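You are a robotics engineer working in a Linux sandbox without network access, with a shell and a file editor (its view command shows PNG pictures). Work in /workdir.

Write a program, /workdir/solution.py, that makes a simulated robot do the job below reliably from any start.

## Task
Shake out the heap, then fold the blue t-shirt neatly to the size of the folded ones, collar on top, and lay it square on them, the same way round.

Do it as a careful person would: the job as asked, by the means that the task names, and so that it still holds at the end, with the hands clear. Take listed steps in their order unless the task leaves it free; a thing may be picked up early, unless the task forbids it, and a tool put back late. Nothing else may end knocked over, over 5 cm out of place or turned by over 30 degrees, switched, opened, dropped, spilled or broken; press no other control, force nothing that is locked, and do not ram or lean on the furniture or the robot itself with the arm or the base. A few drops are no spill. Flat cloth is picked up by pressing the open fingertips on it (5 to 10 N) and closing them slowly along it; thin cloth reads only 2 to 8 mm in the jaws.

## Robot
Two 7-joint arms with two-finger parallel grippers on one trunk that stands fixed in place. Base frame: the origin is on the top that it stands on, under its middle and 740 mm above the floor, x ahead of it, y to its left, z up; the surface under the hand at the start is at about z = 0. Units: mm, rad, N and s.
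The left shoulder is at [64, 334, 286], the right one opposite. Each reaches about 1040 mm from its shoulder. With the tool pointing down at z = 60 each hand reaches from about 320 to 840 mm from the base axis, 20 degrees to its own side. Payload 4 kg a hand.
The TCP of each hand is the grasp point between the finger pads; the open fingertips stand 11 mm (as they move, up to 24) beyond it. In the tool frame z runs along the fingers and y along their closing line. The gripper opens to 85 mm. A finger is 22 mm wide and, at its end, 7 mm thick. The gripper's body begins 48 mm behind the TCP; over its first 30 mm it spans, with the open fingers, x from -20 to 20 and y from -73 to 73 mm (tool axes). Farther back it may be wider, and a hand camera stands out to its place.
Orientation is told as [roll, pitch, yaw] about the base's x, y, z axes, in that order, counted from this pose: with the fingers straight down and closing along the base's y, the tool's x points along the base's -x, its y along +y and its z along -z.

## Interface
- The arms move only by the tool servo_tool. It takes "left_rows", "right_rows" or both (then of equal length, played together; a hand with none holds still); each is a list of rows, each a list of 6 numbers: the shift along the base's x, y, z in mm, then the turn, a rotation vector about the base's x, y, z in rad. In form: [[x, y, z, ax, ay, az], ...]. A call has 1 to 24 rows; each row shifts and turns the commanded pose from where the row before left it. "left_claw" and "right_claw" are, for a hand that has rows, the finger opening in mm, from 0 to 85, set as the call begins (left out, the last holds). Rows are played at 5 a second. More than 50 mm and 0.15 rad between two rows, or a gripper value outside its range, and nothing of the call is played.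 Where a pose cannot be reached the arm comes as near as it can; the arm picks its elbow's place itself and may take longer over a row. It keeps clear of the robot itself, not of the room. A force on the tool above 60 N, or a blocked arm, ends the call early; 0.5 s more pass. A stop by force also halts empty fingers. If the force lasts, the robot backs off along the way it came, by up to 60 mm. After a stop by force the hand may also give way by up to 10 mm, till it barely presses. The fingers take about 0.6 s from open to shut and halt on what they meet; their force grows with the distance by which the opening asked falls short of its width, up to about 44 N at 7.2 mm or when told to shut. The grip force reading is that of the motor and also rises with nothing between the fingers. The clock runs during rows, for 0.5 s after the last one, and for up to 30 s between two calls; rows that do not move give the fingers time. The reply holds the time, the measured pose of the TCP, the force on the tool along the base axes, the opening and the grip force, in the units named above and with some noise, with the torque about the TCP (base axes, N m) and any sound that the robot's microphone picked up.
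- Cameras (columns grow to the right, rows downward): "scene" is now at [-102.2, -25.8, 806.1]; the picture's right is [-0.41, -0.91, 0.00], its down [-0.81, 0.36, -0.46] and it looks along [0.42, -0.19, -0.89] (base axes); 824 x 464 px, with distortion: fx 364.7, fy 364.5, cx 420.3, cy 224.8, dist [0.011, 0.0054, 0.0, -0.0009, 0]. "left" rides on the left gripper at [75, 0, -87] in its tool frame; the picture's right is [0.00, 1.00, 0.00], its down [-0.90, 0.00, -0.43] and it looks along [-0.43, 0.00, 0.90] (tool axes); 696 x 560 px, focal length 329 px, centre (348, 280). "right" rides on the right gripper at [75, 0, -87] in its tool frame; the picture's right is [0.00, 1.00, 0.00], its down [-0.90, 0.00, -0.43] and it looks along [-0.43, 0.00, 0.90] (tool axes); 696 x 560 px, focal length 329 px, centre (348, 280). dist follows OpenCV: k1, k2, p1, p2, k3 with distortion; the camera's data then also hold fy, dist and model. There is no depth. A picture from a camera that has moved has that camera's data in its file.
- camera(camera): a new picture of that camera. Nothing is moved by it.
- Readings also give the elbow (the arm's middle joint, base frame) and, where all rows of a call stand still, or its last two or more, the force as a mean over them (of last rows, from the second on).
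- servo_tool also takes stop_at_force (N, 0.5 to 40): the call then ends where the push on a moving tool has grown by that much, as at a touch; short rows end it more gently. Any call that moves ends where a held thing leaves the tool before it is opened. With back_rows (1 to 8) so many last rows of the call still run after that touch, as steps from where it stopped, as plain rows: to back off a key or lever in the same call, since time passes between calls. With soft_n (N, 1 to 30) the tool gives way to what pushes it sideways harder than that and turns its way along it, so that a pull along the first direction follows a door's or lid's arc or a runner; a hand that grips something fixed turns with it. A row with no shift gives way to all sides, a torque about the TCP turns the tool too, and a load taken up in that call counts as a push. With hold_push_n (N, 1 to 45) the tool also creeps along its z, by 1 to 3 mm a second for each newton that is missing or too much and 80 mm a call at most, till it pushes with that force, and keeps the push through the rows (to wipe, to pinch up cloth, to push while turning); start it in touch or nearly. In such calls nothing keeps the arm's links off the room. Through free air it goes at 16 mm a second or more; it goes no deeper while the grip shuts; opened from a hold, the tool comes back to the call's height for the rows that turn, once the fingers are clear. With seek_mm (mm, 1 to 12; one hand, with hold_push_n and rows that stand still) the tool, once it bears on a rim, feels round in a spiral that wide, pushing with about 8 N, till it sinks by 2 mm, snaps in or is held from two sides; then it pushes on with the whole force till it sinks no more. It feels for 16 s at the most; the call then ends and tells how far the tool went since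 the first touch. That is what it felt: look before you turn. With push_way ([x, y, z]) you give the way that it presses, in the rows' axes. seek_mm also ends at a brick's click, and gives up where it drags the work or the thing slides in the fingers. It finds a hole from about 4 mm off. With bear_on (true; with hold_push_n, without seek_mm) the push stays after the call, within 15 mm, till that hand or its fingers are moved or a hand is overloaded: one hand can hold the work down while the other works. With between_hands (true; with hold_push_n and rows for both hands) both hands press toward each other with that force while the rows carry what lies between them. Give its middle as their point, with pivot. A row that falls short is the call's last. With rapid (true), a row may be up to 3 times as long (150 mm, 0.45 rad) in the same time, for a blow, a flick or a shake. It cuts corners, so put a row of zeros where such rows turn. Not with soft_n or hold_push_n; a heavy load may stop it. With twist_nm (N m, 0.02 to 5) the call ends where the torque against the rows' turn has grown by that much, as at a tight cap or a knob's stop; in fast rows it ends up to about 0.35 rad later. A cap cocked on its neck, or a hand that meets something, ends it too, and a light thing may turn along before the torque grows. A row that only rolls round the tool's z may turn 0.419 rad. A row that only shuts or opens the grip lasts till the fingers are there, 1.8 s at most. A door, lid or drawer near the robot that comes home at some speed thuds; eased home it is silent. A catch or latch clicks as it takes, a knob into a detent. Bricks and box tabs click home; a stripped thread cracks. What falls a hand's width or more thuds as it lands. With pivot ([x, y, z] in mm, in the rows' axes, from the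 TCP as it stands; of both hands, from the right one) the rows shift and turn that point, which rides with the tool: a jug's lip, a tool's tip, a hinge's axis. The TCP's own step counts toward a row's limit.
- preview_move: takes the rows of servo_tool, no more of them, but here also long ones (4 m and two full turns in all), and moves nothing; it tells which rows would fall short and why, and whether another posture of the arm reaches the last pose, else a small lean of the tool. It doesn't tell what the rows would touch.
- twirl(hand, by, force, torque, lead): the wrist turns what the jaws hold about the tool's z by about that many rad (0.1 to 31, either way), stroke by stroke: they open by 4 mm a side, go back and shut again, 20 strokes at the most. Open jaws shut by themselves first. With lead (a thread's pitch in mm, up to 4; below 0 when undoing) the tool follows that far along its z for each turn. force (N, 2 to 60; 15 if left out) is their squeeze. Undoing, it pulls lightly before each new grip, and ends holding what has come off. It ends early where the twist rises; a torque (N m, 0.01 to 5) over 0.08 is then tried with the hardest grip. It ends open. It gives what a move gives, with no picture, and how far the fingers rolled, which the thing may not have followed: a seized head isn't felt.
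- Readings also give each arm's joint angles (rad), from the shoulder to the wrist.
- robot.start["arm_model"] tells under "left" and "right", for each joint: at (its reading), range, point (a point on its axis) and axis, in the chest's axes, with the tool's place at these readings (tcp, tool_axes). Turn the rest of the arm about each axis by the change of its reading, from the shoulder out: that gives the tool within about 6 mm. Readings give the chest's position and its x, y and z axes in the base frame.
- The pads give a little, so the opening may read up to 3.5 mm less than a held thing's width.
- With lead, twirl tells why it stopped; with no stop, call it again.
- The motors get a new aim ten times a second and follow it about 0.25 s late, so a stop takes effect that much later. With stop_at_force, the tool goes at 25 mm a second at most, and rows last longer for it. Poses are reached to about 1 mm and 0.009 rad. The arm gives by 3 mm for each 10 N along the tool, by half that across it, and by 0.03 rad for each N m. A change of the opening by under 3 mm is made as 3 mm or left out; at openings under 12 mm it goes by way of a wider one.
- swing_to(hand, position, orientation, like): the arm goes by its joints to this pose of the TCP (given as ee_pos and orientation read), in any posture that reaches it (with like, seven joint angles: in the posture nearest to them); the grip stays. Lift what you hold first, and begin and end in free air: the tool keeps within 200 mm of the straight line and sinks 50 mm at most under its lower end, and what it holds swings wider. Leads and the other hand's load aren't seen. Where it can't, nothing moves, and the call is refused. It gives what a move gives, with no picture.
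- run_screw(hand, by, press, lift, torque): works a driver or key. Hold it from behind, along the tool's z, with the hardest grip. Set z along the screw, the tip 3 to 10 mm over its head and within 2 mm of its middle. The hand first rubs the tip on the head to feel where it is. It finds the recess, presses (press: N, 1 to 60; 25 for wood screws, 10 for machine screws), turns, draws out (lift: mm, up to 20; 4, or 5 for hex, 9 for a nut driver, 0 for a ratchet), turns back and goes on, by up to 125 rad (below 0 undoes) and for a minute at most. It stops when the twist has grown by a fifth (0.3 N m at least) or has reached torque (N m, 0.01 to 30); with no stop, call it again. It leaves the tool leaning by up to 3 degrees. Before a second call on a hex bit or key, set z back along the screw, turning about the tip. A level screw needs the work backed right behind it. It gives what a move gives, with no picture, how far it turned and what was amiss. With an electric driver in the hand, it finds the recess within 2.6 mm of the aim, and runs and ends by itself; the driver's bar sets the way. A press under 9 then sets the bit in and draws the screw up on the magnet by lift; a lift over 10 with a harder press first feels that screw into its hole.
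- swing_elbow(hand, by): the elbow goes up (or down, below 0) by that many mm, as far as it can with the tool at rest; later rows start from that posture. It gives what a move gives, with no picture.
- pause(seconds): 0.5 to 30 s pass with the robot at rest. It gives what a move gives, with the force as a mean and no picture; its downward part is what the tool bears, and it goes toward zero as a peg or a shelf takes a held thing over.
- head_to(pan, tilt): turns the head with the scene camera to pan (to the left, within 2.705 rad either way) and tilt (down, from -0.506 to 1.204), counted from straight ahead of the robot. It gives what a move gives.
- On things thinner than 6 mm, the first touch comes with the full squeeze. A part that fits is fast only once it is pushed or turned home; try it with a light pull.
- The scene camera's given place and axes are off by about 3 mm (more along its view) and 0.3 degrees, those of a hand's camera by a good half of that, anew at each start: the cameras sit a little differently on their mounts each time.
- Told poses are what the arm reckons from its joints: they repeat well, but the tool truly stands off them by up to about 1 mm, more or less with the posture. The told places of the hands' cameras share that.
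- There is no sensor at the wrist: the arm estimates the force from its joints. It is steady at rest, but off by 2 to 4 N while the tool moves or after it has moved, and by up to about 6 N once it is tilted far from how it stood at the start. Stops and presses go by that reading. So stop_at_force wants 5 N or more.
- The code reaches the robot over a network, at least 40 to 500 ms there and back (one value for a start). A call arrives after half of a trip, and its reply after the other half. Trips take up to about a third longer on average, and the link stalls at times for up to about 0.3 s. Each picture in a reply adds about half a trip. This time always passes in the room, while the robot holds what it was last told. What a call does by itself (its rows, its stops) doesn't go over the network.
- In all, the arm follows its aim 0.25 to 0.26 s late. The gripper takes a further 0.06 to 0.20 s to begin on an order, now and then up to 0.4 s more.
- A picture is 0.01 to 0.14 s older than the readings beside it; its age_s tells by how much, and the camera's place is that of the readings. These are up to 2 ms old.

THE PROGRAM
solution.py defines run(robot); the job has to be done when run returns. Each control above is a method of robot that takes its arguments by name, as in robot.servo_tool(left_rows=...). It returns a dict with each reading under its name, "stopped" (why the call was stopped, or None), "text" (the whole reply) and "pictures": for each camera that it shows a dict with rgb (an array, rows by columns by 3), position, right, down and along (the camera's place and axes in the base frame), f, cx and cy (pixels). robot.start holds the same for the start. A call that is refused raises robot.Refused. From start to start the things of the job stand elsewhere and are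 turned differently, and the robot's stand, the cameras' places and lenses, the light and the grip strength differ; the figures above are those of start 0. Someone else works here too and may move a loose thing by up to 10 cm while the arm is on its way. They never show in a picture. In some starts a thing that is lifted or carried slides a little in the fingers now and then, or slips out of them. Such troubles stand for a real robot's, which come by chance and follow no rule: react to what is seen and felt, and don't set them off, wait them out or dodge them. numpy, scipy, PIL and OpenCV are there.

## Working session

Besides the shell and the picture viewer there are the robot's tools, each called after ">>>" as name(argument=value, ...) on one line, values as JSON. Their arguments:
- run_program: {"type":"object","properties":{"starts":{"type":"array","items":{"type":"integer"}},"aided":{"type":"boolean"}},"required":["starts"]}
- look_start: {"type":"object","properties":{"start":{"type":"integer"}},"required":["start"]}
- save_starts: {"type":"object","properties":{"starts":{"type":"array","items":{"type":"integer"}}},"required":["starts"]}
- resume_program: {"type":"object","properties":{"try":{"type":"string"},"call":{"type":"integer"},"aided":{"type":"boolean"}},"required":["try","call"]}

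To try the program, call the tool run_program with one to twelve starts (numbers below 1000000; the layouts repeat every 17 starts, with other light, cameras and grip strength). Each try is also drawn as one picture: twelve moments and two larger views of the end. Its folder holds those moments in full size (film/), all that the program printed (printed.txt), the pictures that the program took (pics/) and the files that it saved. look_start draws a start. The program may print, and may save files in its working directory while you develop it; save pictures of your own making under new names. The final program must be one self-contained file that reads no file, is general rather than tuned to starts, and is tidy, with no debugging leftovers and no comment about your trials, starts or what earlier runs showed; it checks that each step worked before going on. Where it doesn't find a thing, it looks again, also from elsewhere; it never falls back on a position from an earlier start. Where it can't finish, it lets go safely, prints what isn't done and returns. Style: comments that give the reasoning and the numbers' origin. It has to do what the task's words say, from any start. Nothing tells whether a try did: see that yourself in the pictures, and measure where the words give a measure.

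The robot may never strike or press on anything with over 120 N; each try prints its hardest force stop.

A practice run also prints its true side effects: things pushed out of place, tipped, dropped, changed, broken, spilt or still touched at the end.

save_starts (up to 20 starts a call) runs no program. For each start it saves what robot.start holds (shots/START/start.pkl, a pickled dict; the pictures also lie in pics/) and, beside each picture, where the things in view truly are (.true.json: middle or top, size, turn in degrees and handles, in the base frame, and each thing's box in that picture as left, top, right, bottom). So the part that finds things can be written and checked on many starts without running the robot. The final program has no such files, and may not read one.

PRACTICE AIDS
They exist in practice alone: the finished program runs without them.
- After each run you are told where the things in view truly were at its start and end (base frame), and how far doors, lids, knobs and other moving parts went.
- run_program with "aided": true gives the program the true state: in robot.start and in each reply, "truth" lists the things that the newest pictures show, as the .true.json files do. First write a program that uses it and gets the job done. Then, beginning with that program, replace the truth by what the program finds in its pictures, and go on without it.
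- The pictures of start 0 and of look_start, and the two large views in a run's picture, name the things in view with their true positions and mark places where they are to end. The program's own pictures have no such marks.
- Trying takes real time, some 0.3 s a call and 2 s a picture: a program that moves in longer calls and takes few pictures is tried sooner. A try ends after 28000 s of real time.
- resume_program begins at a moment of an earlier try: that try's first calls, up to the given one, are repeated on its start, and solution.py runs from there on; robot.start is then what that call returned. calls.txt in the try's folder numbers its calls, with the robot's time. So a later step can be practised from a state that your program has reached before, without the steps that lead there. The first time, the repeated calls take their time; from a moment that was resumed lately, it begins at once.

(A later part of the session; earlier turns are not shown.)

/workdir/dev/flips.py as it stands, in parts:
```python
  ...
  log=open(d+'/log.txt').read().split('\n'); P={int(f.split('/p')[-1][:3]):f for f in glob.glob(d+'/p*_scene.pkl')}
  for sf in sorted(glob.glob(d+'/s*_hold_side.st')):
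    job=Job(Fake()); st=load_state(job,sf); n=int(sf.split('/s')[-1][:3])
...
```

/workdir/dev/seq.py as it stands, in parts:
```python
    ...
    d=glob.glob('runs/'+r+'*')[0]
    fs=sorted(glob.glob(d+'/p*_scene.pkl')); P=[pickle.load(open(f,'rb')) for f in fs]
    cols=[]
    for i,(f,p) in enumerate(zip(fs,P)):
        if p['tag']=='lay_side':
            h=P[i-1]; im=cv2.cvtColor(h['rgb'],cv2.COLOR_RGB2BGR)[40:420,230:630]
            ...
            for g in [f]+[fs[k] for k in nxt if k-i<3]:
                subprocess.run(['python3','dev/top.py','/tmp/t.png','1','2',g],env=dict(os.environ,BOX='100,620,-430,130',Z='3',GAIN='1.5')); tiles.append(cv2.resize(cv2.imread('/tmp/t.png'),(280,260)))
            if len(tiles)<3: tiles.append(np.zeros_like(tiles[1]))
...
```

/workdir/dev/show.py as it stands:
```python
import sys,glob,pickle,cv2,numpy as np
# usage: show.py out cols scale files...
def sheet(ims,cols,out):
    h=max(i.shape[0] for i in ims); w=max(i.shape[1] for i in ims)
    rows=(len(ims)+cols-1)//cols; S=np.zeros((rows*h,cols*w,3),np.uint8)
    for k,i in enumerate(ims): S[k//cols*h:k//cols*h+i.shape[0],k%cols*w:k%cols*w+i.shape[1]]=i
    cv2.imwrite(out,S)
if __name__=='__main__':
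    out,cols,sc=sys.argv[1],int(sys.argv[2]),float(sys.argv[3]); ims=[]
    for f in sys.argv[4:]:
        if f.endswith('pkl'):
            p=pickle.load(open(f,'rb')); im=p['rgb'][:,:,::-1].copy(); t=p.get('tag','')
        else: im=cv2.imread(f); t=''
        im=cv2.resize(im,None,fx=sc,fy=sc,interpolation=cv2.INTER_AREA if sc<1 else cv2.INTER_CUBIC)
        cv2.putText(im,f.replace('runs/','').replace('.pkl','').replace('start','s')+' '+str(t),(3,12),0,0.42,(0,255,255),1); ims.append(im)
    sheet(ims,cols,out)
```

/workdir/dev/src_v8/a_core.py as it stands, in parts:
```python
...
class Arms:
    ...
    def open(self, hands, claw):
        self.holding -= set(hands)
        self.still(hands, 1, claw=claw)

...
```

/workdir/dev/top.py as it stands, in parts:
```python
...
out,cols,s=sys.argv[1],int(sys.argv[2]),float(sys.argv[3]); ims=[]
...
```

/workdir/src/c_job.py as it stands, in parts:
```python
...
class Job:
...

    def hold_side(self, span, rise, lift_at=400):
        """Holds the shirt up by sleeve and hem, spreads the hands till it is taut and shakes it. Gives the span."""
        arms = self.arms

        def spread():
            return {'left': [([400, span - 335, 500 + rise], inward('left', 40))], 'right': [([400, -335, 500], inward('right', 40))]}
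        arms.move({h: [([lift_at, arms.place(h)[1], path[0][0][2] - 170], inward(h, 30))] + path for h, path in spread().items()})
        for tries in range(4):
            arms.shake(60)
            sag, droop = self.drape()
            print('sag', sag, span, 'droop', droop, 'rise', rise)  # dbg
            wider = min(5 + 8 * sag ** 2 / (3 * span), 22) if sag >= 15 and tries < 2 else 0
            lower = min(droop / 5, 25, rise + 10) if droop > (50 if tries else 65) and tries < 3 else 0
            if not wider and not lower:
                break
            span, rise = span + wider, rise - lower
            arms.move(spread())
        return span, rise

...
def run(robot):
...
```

View /tmp/a.png

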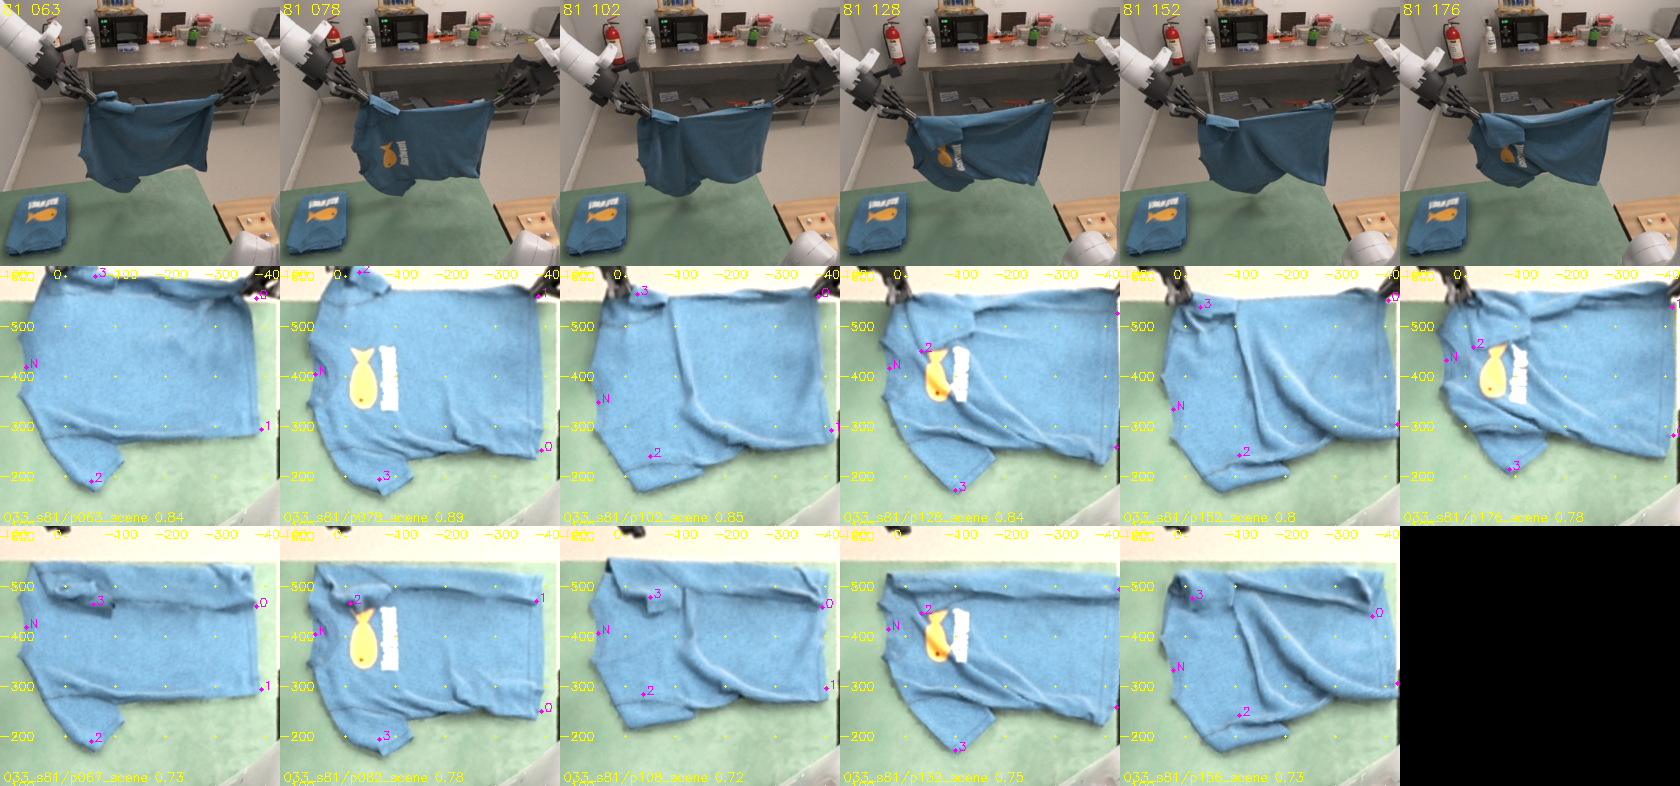

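```bash
cd /workdir && cat > dev/seq2.py <<'E'
import sys,glob,pickle,cv2,numpy as np,subprocess,os
# seq2.py run_startN:k ... : state before the pinch, first hanging view and lay for lay number k
cols=[]
for a in sys.argv[1:]:
    r,k=a.split(':'); d=glob.glob('runs/'+r+'*')[0]
    fs=sorted(glob.glob(d+'/p*_scene.pkl')); P=[pickle.load(open(f,'rb')) for f in fs]
    i=[i for i,p in enumerate(P) if p['tag']=='lay_side'][int(k)]
    j=i-1
    while P[j-1]['tag']=='hold_side': j-=1
    im=cv2.cvtColor(P[j]['rgb'],cv2.COLOR_RGB2BGR)[130:340,320:580]
    im=np.clip(im*(90/np.median(im)),0,255).astype(np.uint8); im=cv2.resize(im,(390,315),interpolation=cv2.INTER_CUBIC)
    cv2.putText(im,a,(2,14),0,0.5,(0,255,255),1)
    tiles=[]
    for g in (fs[j-1],fs[i]):
        subprocess.run(['python3','dev/top.py','/tmp/t.png','1','1.4',g],env=dict(os.environ,BOX='120,620,-420,126',Z='3',GAIN='1.4')); t=cv2.imread('/tmp/t.png')
        if g==fs[j-1]:
            for h in('left','right'):
                x,y,_=P[j]['hands'][h][0]
            st=[s for s in sorted(glob.glob(d+'/s*_hold_side.st')) if int(s.split('/s')[-1][:3])<=int(fs[j][-13:-10])][-1]
            import zlib; aim=pickle.loads(zlib.decompress(open(st,'rb').read()))['aim']
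            for h in aim: cv2.circle(t,(int((126-aim[h][0][1])/1.4),int((620-aim[h][0][0])/1.4)),4,(0,0,255),-1)
        tiles.append(cv2.resize(t,(390,357)))
    cols.append(np.vstack([tiles[0],im,tiles[1]]))
cv2.imwrite('/tmp/a.png',np.hstack(cols))
E
python3 dev/seq2.py 033_start79:1 033_start80:1 033_start82:1 033_start83:1 033_start74:1; cp /tmp/a.png /tmp/b.png; python3 dev/seq2.py 033_start75:1 033_start76:1 033_start77:2 033_start78:2 033_start81:1
```

```text
(no output)
```

View /tmp/b.png

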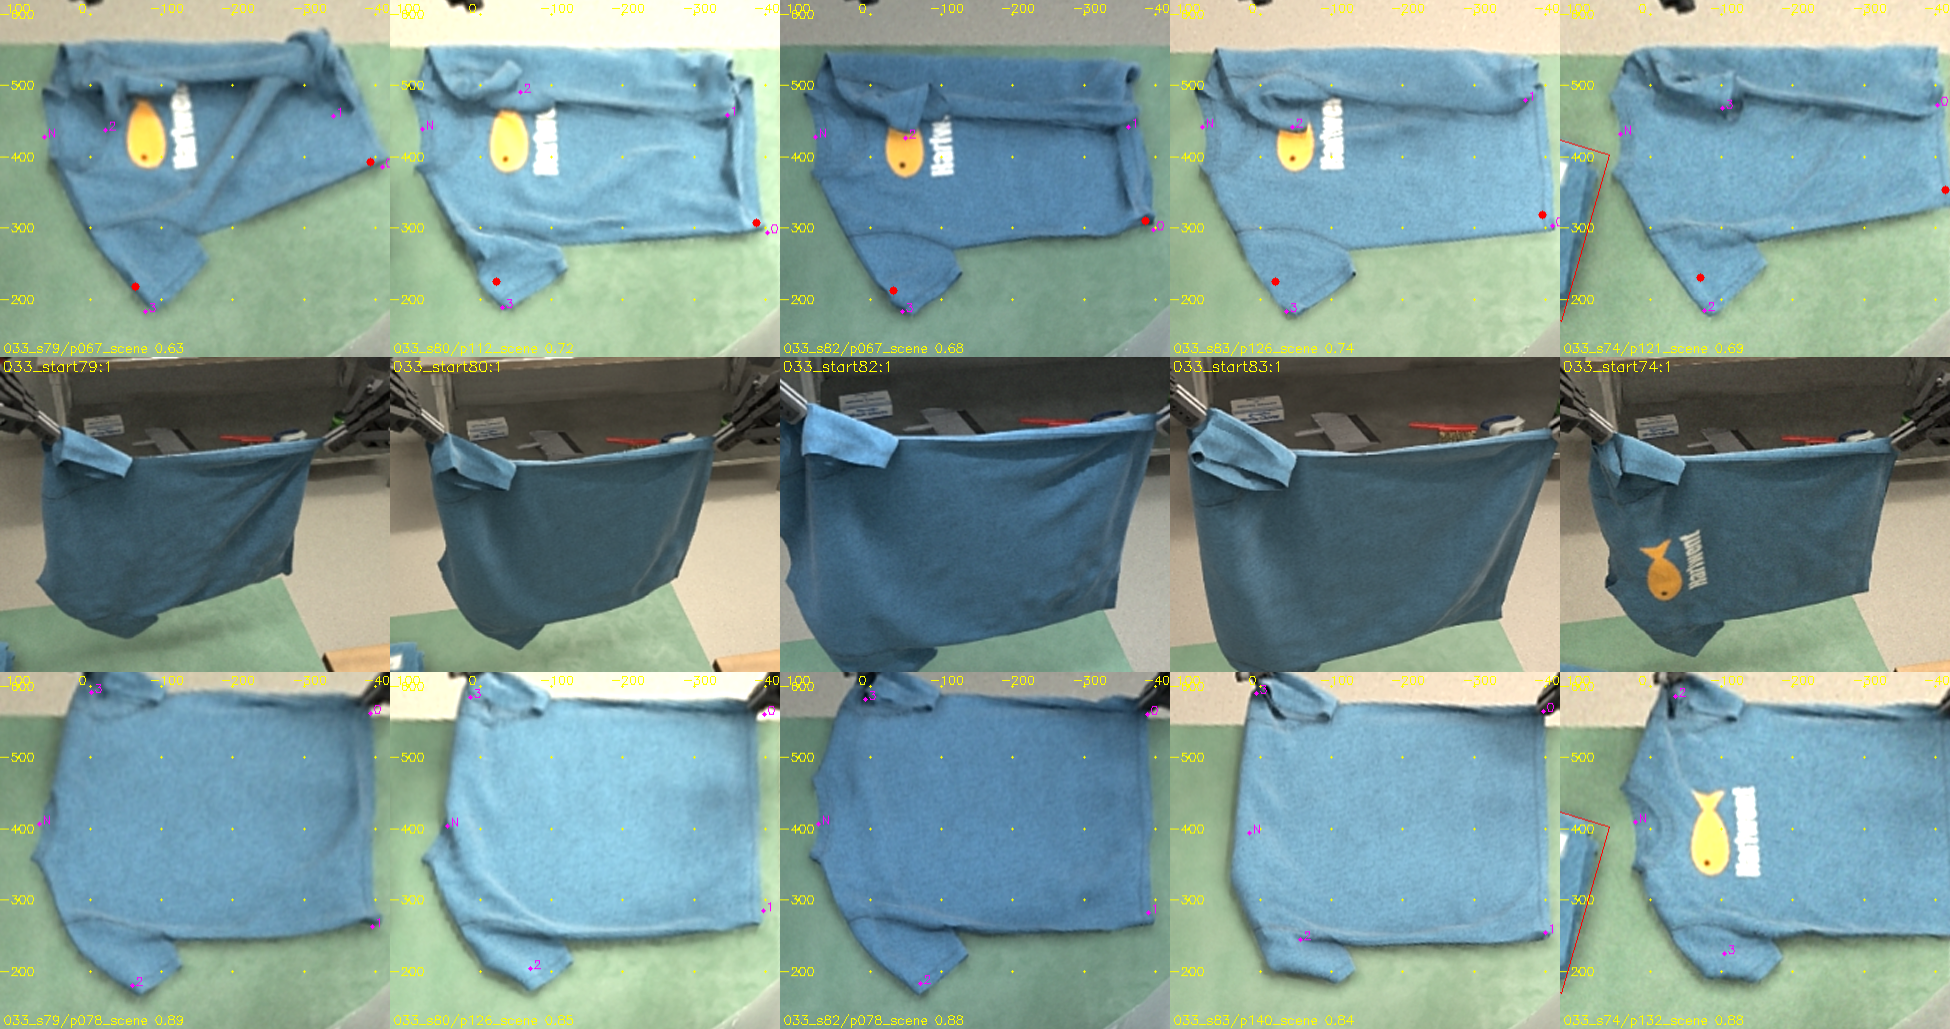

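View /tmp/a.png

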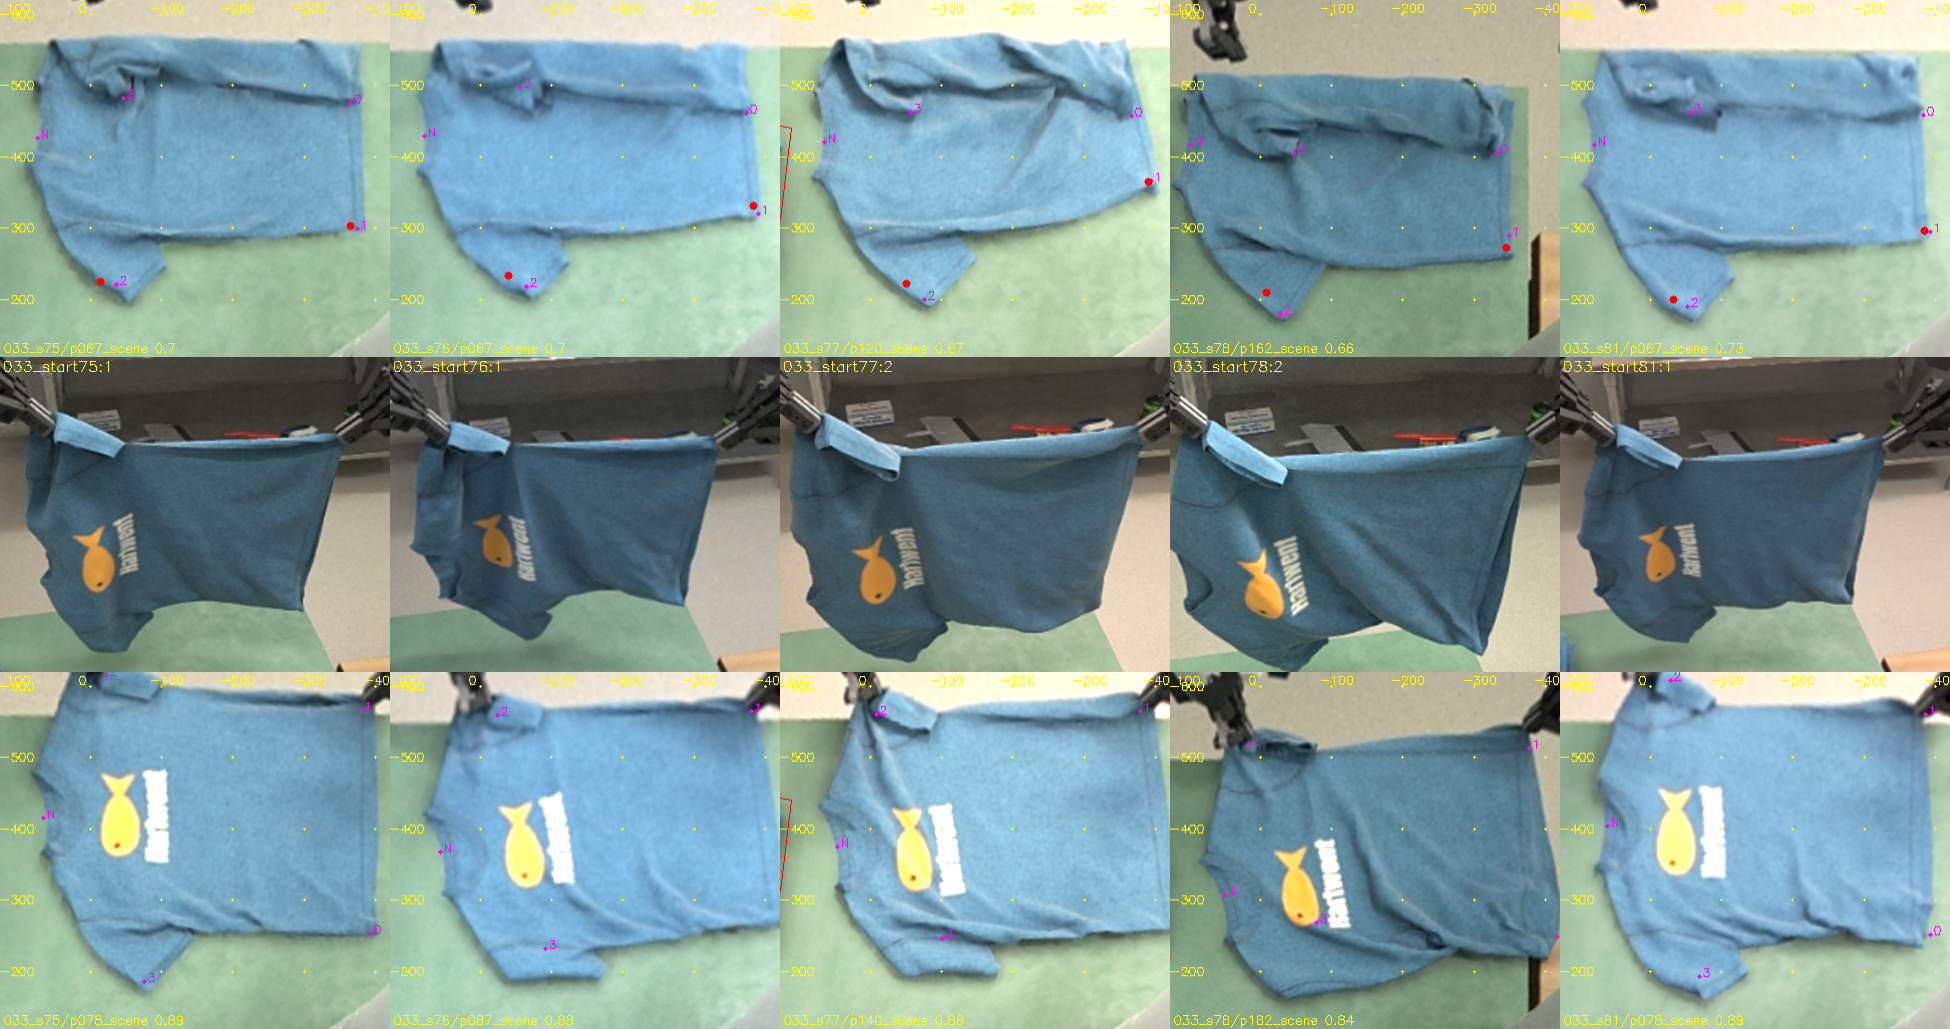

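```bash
cd /workdir && cat dev/droop.py; ls runs | cut -c1-3 | uniq -c | tail -12; python3 dev/droop.py 028 029 033 2>&1 | tail -120
```

```text
exec(open('dev/fake.py').read())
import glob,re,sys
rows=[]
for d in sorted(sum((glob.glob('runs/'+r+'*') for r in sys.argv[1:]),[]),key=lambda d:(d[:8],int(d.split('start')[1]))):
  log=open(d+'/log.txt').read().split('\n')
  P={int(f.split('/p')[-1][:3]):f for f in glob.glob(d+'/p*_scene.pkl')}
  for sf in sorted(glob.glob(d+'/s*_lay_side.st')):
    n=int(sf.split('/s')[-1][:3]); p=pic(P[max(k for k in P if k<=n)]); job=Job(Fake()); st=load_state(job,sf)
    i=[j for j,l in enumerate(log) if l.startswith('== lay_side @%d'%n)][0]
    nx=[l for l in log[i:] if l.startswith('laid')]
    if not nx or p['tag']!='hold_side': continue
    v=list(map(float,re.findall(r'-?\d+\.\d*',nx[0])))
    prev=[j for j in range(i) if log[j].startswith(('== take_near_side','== take_sleeve','== lay_side'))][-1]
    view=View(p,st['hue']['scene'],st['shift']['scene']); cloth=view.cloth(); R=st['aim']['right'][0]; L=st['aim']['left'][0]
    ys=np.arange(-60,520,10); dz=np.arange(0,600,2)
    pts=R+np.stack(np.broadcast_arrays(0,ys[:,None],-dz[None]),-1); m=view.sample(cloth,pts,0)>0.5
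    m=largest(m,'x') ; low=np.where(m,dz,0).max(1)
    hem=low[ys<=60].max(); pit=low[(ys>=100)&(ys<=230)].min()
    over=ys[m[:,75:130].any(1)].max()-(L-R)[1]
    rows.append((hem-pit,'%s %3d %-9s hem %3d pit %3d droop %4d collar %3.0f | ang %5.1f miss %2.0f %2.0f %2.0f uL %3.0f uR %3.0f N %s'%(d[5:].replace('_start',' '),n,log[prev].split()[1][5:],hem,pit,hem-pit,over,v[2],v[4],v[5],v[6],v[7],v[9],(np.array(p['truth']['neck'])-L).round())))
for r in sorted(rows): print(r[1])
      6 019
      1 020
      1 021
     12 022
      8 023
      4 024
      1 025
      1 026
     12 027
     12 028
     12 029
     12 033
033 78 101 sleeve    hem 126 pit 242 droop -116 collar  40 | ang  -4.2 miss 100 126  0 uL  44 uR  22 N [ -13.   39. -218.]
033 77  59 sleeve    hem  70 pit 162 droop  -92 collar  40 | ang -16.7 miss 116 150  0 uL -18 uR  35 N [   2.   44. -211.]
028 50 161 ide       hem 202 pit 252 droop  -50 collar  69 | ang -13.7 miss 25 17  0 uL  81 uR 128 N [ -16.   68. -132.]
028 61 146 sleeve    hem 246 pit 272 droop  -26 collar  55 | ang   5.0 miss  6  6  0 uL 182 uR 102 N [ -21.   49. -222.]
029 63 121 near_side hem 296 pit 318 droop  -22 collar  43 | ang   1.6 miss 10  2  0 uL 212 uR 152 N [  36.   42. -238.]
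033 79  74 near_side hem 296 pit 314 droop  -18 collar  58 | ang  -0.0 miss  7 22  4 uL 208 uR 159 N [  14.   50. -239.]
029 64  60 sleeve    hem 196 pit 210 droop  -14 collar  40 | ang  22.4 miss 19 81  0 uL 163 uR -16 N [ -19.   38. -214.]
029 67  92 near_side hem 336 pit 348 droop  -12 collar  68 | ang   1.8 miss  4  9 14 uL 198 uR 139 N [   6.   65. -240.]
033 80 122 near_side hem 330 pit 342 droop  -12 collar  21 | ang   2.1 miss  3 36 15 uL 208 uR 145 N [  50.   23. -239.]
028 50 112 sleeve    hem 288 pit 298 droop  -10 collar  55 | ang  -1.9 miss  4 18  0 uL 166 uR 128 N [ -27.   60. -215.]
033 82  74 near_side hem 326 pit 336 droop  -10 collar  38 | ang   0.3 miss  4  7  0 uL 200 uR 148 N [  44.   48. -229.]
028 46 104 sleeve    hem 266 pit 274 droop   -8 collar  55 | ang  10.7 miss  1 10  2 uL 202 uR  89 N [ -23.   51. -205.]
028 47 100 near_side hem 302 pit 308 droop   -6 collar  69 | ang  -3.2 miss  5  7 60 uL 150 uR 121 N [  16.   59. -190.]
028 47 109 ide       hem 308 pit 314 droop   -6 collar  79 | ang  -0.9 miss  3  7 21 uL 156 uR 113 N [   6.   59. -189.]
028 54 102 sleeve    hem 270 pit 276 droop   -6 collar  65 | ang  10.3 miss  3 10  0 uL 195 uR  84 N [ -18.   50. -219.]
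028 58  97 near_side hem 320 pit 326 droop   -6 collar  58 | ang  -1.9 miss  2  4  0 uL 171 uR 134 N [  22.   61. -205.]
028 58  60 sleeve    hem 258 pit 262 droop   -4 collar  65 | ang   6.3 miss  4  8  0 uL 166 uR  80 N [ -33.   55. -205.]
033 74 128 near_side hem 316 pit 320 droop   -4 collar  18 | ang  -0.3 miss  9 10 20 uL 188 uR 142 N [  39.   30. -231.]
028 48  97 near_side hem 340 pit 342 droop   -2 collar  65 | ang  -5.2 miss  4  8  0 uL 165 uR 150 N [   6.   67. -183.]
029 65  81 near_side hem 330 pit 330 droop    0 collar  48 | ang   2.4 miss  2  9  3 uL 206 uR 142 N [  38.   48. -225.]
029 72 107 sleeve    hem 274 pit 274 droop    0 collar  50 | ang   9.1 miss  2  9  0 uL 192 uR  89 N [ -41.   41. -217.]
028 47  60 sleeve    hem 282 pit 280 droop    2 collar  65 | ang  -1.3 miss  5 10  0 uL 165 uR 124 N [ -33.   56. -206.]
029 68 113 near_side hem 320 pit 318 droop    2 collar  68 | ang  -0.9 miss  3 10 32 uL 170 uR 127 N [  -5.   65. -205.]
029 73  76 near_side hem 318 pit 316 droop    2 collar   8 | ang  -1.6 miss  4 18 16 uL 161 uR 121 N [  17.   18. -231.]
033 83 136 near_side hem 308 pit 306 droop    2 collar  10 | ang   0.7 miss  2 38 34 uL 207 uR 153 N [  45.    3. -238.]
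028 47  79 near_side hem 330 pit 326 droop    4 collar  30 | ang  -4.7 miss  2 16 21 uL 178 uR 160 N [  49.   27. -195.]
029 62  76 near_side hem 328 pit 324 droop    4 collar  18 | ang  -0.5 miss  3 30 17 uL 196 uR 150 N [  51.   18. -237.]
029 67  60 sleeve    hem 282 pit 278 droop    4 collar  70 | ang   1.9 miss  5  9  0 uL 170 uR 110 N [ -40.   57. -215.]
029 69  60 sleeve    hem 276 pit 272 droop    4 collar  40 | ang   6.7 miss 11 29  0 uL 183 uR  93 N [ -49.   37. -220.]
029 70  60 sleeve    hem 304 pit 300 droop    4 collar  60 | ang   5.1 miss  2  8  0 uL 183 uR 103 N [ -22.   52. -213.]
033 74 113 sleeve    hem 246 pit 242 droop    4 collar  40 | ang   8.1 miss  3 19  0 uL 165 uR  67 N [ -39.   45. -213.]
033 83 118 sleeve    hem 282 pit 278 droop    4 collar  60 | ang   5.8 miss  3  9  2 uL 184 uR  98 N [ -30.   55. -206.]
033 76  59 sleeve    hem 268 pit 262 droop    6 collar  60 | ang   7.2 miss  2 20 12 uL 178 uR  86 N [ -45.   52. -215.]
033 84 113 sleeve    hem 252 pit 246 droop    6 collar  40 | ang   7.7 miss  2 19 12 uL 180 uR  86 N [ -50.   34. -214.]
028 53  60 sleeve    hem 306 pit 296 droop   10 collar  65 | ang   4.3 miss  7  3  0 uL 192 uR 116 N [ -19.   50. -212.]
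029 73  60 sleeve    hem 190 pit 180 droop   10 collar  50 | ang  18.9 miss  8 79 22 uL 174 uR  16 N [ -22.   48. -200.]
029 73  94 near_side hem 320 pit 310 droop   10 collar  38 | ang  -5.7 miss  7 27 13 uL 163 uR 150 N [  53.   40. -199.]
028 59  78 near_side hem 324 pit 312 droop   12 collar  49 | ang   4.5 miss  1  4  8 uL 206 uR 128 N [  13.   52. -248.]
029 68  60 sleeve    hem 308 pit 296 droop   12 collar  60 | ang   3.2 miss  3  4  0 uL 179 uR 110 N [ -26.   58. -203.]
028 46 128 near_side hem 340 pit 326 droop   14 collar   7 | ang   4.3 miss  3  7 30 uL 213 uR 136 N [   9.   21. -278.]
028 59  60 sleeve    hem 200 pit 186 droop   14 collar  45 | ang  19.8 miss  3 71 18 uL 172 uR   6 N [ -31.   49. -211.]
028 59  94 near_side hem 320 pit 306 droop   14 collar  63 | ang   2.1 miss  1  5  0 uL 193 uR 131 N [ -10.   57. -227.]
033 75  59 sleeve    hem 286 pit 270 droop   16 collar  60 | ang   2.6 miss  2 21  4 uL 179 uR 113 N [ -44.   49. -216.]
028 50 152 near_side hem 300 pit 280 droop   20 collar  79 | ang -12.1 miss  3  9 51 uL  98 uR 133 N [ -26.   64. -130.]
028 55  79 near_side hem 326 pit 306 droop   20 collar  38 | ang   0.7 miss  2  7  5 uL 197 uR 142 N [  21.   43. -228.]
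033 77 112 sleeve    hem 264 pit 242 droop   22 collar  50 | ang  14.2 miss  5 32 12 uL 194 uR  61 N [ -35.   44. -216.]
029 70  76 near_side hem 346 pit 322 droop   24 collar  28 | ang   0.1 miss  1  6  0 uL 202 uR 153 N [  47.   32. -232.]
028 51  60 sleeve    hem 306 pit 280 droop   26 collar  65 | ang   5.2 miss  2  6  0 uL 190 uR 109 N [ -21.   55. -214.]
029 72 125 near_side hem 370 pit 344 droop   26 collar  41 | ang  -1.7 miss  3 27 38 uL 212 uR 176 N [  28.   37. -250.]
033 84 158 near_side hem 288 pit 262 droop   26 collar  65 | ang  -7.0 miss  4 11 38 uL 133 uR 134 N [   1.   63. -175.]
029 64  76 near_side hem 334 pit 306 droop   28 collar  58 | ang   3.1 miss  2  9  9 uL 202 uR 134 N [  -7.   58. -232.]
029 65  60 sleeve    hem 294 pit 264 droop   30 collar  50 | ang   4.7 miss  3  8  0 uL 185 uR 108 N [ -19.   46. -203.]
028 48  79 near_side hem 354 pit 322 droop   32 collar  13 | ang  -4.2 miss  6 17  0 uL 174 uR 154 N [  29.   22. -241.]
033 78 154 sleeve    hem 324 pit 292 droop   32 collar  60 | ang   0.9 miss  3 13 11 uL 175 uR 122 N [ -27.   61. -208.]
033 76  98 near_side hem 318 pit 284 droop   34 collar  28 | ang  -6.6 miss  1 74 25 uL 138 uR 133 N [ -11.   23. -239.]
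028 53  79 near_side hem 370 pit 334 droop   36 collar  61 | ang  -1.9 miss  3  7  1 uL 201 uR 167 N [  -6.   50. -232.]
029 63 102 sleeve    hem 242 pit 196 droop   46 collar  50 | ang  10.2 miss 10 44  0 uL 177 uR  67 N [ -27.   31. -214.]
029 64  92 near_side hem 358 pit 312 droop   46 collar  78 | ang   0.1 miss  3  4  0 uL 196 uR 147 N [  -2.   76. -232.]
033 80 104 sleeve    hem 308 pit 262 droop   46 collar  50 | ang   3.1 miss  3  8  0 uL 178 uR 110 N [ -18.   56. -207.]
033 80 161 near_side hem 314 pit 268 droop   46 collar  18 | ang  -7.9 miss  1 12 42 uL 138 uR 139 N [ -40.   23. -168.]
033 81  59 sleeve    hem 322 pit 276 droop   46 collar  60 | ang   2.3 miss  2  8  0 uL 181 uR 118 N [ -37.   52. -221.]
033 82  59 sleeve    hem 322 pit 276 droop   46 collar  50 | ang   3.6 miss 14  6  0 uL 183 uR 110 N [ -17.   52. -207.]
029 62  60 sleeve    hem 228 pit 180 droop   48 collar  50 | ang  26.3 miss  4 72 29 uL 187 uR -12 N [ -18.   44. -200.]
033 75  95 near_side hem 356 pit 308 droop   48 collar  68 | ang   4.8 miss  2  6 22 uL 197 uR 141 N [  -4.   61. -234.]
033 79  59 sleeve    hem 238 pit 190 droop   48 collar  60 | ang   9.0 miss 29 25  0 uL 155 uR  52 N [ -26.   46. -213.]
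033 81  74 near_side hem 372 pit 322 droop   50 collar  48 | ang  -2.5 miss  7  6  0 uL 192 uR 159 N [   4.   59. -236.]
028 50 128 near_side hem 356 pit 304 droop   52 collar  45 | ang -16.1 miss 17 16  6 uL 106 uR 163 N [  19.   59. -173.]
029 67  76 near_side hem 370 pit 318 droop   52 collar  28 | ang  -1.0 miss  2 24  2 uL 201 uR 160 N [  46.   32. -231.]
033 79 122 near_side hem 344 pit 288 droop   56 collar  64 | ang  -5.0 miss  1  4  1 uL 142 uR 150 N [   5.   57. -152.]
028 58  79 near_side hem 348 pit 288 droop   60 collar  31 | ang   1.7 miss  2 11  3 uL 204 uR 142 N [  27.   45. -237.]
029 62 124 near_side hem 366 pit 306 droop   60 collar  68 | ang  -3.7 miss  3 15 79 uL 178 uR 153 N [   9.   62. -174.]
028 48  60 sleeve    hem 314 pit 252 droop   62 collar  45 | ang   2.3 miss  2  5  0 uL 184 uR 122 N [  -8.   54. -205.]
028 55  60 sleeve    hem 338 pit 276 droop   62 collar  55 | ang   6.7 miss  2  3  0 uL 193 uR 105 N [ -22.   45. -216.]
033 77 136 near_side hem 406 pit 344 droop   62 collar  28 | ang   6.6 miss  5  5 45 uL 197 uR 142 N [  25.   29. -235.]
033 81  98 near_side hem 384 pit 322 droop   62 collar  48 | ang   7.1 miss  6 16 37 uL 186 uR 136 N [ -10.   48. -241.]
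033 84 137 near_side hem 364 pit 300 droop   64 collar  38 | ang  -0.8 miss  5 13 15 uL 148 uR 149 N [  29.   47. -219.]
028 51 100 near_side hem 368 pit 302 droop   66 collar  66 | ang -11.7 miss  7 12  0 uL 140 uR 170 N [  -6.   59. -185.]
028 54 121 near_side hem 360 pit 294 droop   66 collar  33 | ang   0.5 miss  2 11  0 uL 197 uR 145 N [   9.   34. -258.]
033 75  74 near_side hem 378 pit 312 droop   66 collar  48 | ang  -1.7 miss  2 10  0 uL 196 uR 158 N [  32.   38. -227.]
033 77 189 near_side hem 374 pit 308 droop   66 collar  48 | ang   8.5 miss  4  8 44 uL 183 uR 134 N [  11.   37. -226.]
033 76  83 near_side hem 368 pit 300 droop   68 collar  48 | ang   7.5 miss  2  6 43 uL 190 uR 138 N [   1.   44. -228.]
033 79  98 near_side hem 374 pit 306 droop   68 collar  48 | ang   8.5 miss  2 10 52 uL 188 uR 141 N [  -5.   38. -234.]
033 77 160 near_side hem 368 pit 294 droop   74 collar  28 | ang  -3.2 miss  7 39  0 uL 108 uR 138 N [  -6.    2. -242.]
029 68  76 near_side hem 378 pit 300 droop   78 collar  28 | ang -11.4 miss 18 14  0 uL 139 uR 163 N [  38.   25. -242.]
029 69  92 near_side hem 374 pit 296 droop   78 collar  78 | ang  -4.8 miss  3  8  0 uL 174 uR 158 N [ -42.   66. -226.]
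028 61 162 near_side hem 376 pit 296 droop   80 collar  57 | ang  -0.0 miss  6  6  4 uL 191 uR 141 N [ -41.   47. -216.]
033 83 160 near_side hem 360 pit 276 droop   84 collar  58 | ang   5.8 miss  3 10  5 uL 159 uR 131 N [  -8.   34. -221.]
028 48 152 near_side hem 394 pit 304 droop   90 collar  41 | ang -18.3 miss  6 16 13 uL  88 uR 160 N [ -37.   34. -191.]
029 62 140 near_side hem 392 pit 298 droop   94 collar  98 | ang -11.8 miss  2 24 49 uL 123 uR 151 N [   1.   72. -178.]
033 81 124 near_side hem 418 pit 322 droop   96 collar  24 | ang  -3.2 miss 10  7  0 uL 123 uR 154 N [  16.   34. -158.]
029 73 126 near_side hem 392 pit 294 droop   98 collar  48 | ang  -5.3 miss  5 15 36 uL 162 uR 147 N [  47.   54. -184.]
028 48 136 near_side hem 368 pit 262 droop  106 collar  72 | ang -11.5 miss  5 11 41 uL 113 uR 141 N [ -22.   55. -120.]
029 62  92 near_side hem 406 pit 300 droop  106 collar  28 | ang  -6.0 miss  4 21  3 uL 163 uR 152 N [ -38.   25. -217.]
033 78 178 near_side hem 452 pit 342 droop  110 collar  43 | ang  -0.4 miss 14 16 25 uL 139 uR 153 N [  13.   30. -243.]
033 80 146 near_side hem 406 pit 296 droop  110 collar  58 | ang   5.8 miss  6 12 50 uL 157 uR 128 N [  -1.   48. -220.]
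029 72 162 near_side hem 374 pit 260 droop  114 collar  28 | ang   2.2 miss  6 32  0 uL 172 uR 111 N [  19.   40. -232.]
028 51  79 near_side hem 396 pit 280 droop  116 collar  37 | ang  -5.0 miss  8 16  0 uL 165 uR 151 N [  24.   34. -248.]
029 72 141 near_side hem 410 pit 294 droop  116 collar  68 | ang  -7.1 miss  4 27  7 uL 162 uR 161 N [ -37.   54. -208.]
033 81 148 near_side hem 426 pit 308 droop  118 collar  25 | ang   0.3 miss 19 20  0 uL 117 uR 124 N [  11.   27. -240.]
028 48 115 near_side hem 434 pit 298 droop  136 collar  69 | ang -15.7 miss  9 11  0 uL 109 uR 167 N [ -24.   64. -211.]
029 68  92 near_side hem 382 pit 246 droop  136 collar  58 | ang -14.7 miss 22  8  0 uL  93 uR 138 N [ -19.   55. -218.]
033 81 172 near_side hem 422 pit 280 droop  142 collar  26 | ang  -7.3 miss 13 12 14 uL  98 uR 156 N [   9.   31. -139.]
029 69  76 near_side hem 422 pit 278 droop  144 collar  28 | ang -11.6 miss 15  8  0 uL 107 uR 134 N [  14.   46. -236.]
029 73 142 near_side hem 424 pit 276 droop  148 collar  68 | ang -20.5 miss 29 10  0 uL  68 uR 154 N [   9.   75. -224.]
029 62 108 near_side hem 420 pit 260 droop  160 collar  48 | ang -15.3 miss 13 11  0 uL  97 uR 147 N [  12.   49. -235.]
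029 73 110 near_side hem 424 pit 264 droop  160 collar  58 | ang -17.4 miss 17  8  0 uL  90 uR 154 N [ -21.   63. -230.]
028 51 119 near_side hem 442 pit 280 droop  162 collar  63 | ang -19.6 miss  7 12 15 uL  85 uR 171 N [ -17.   53. -178.]
```

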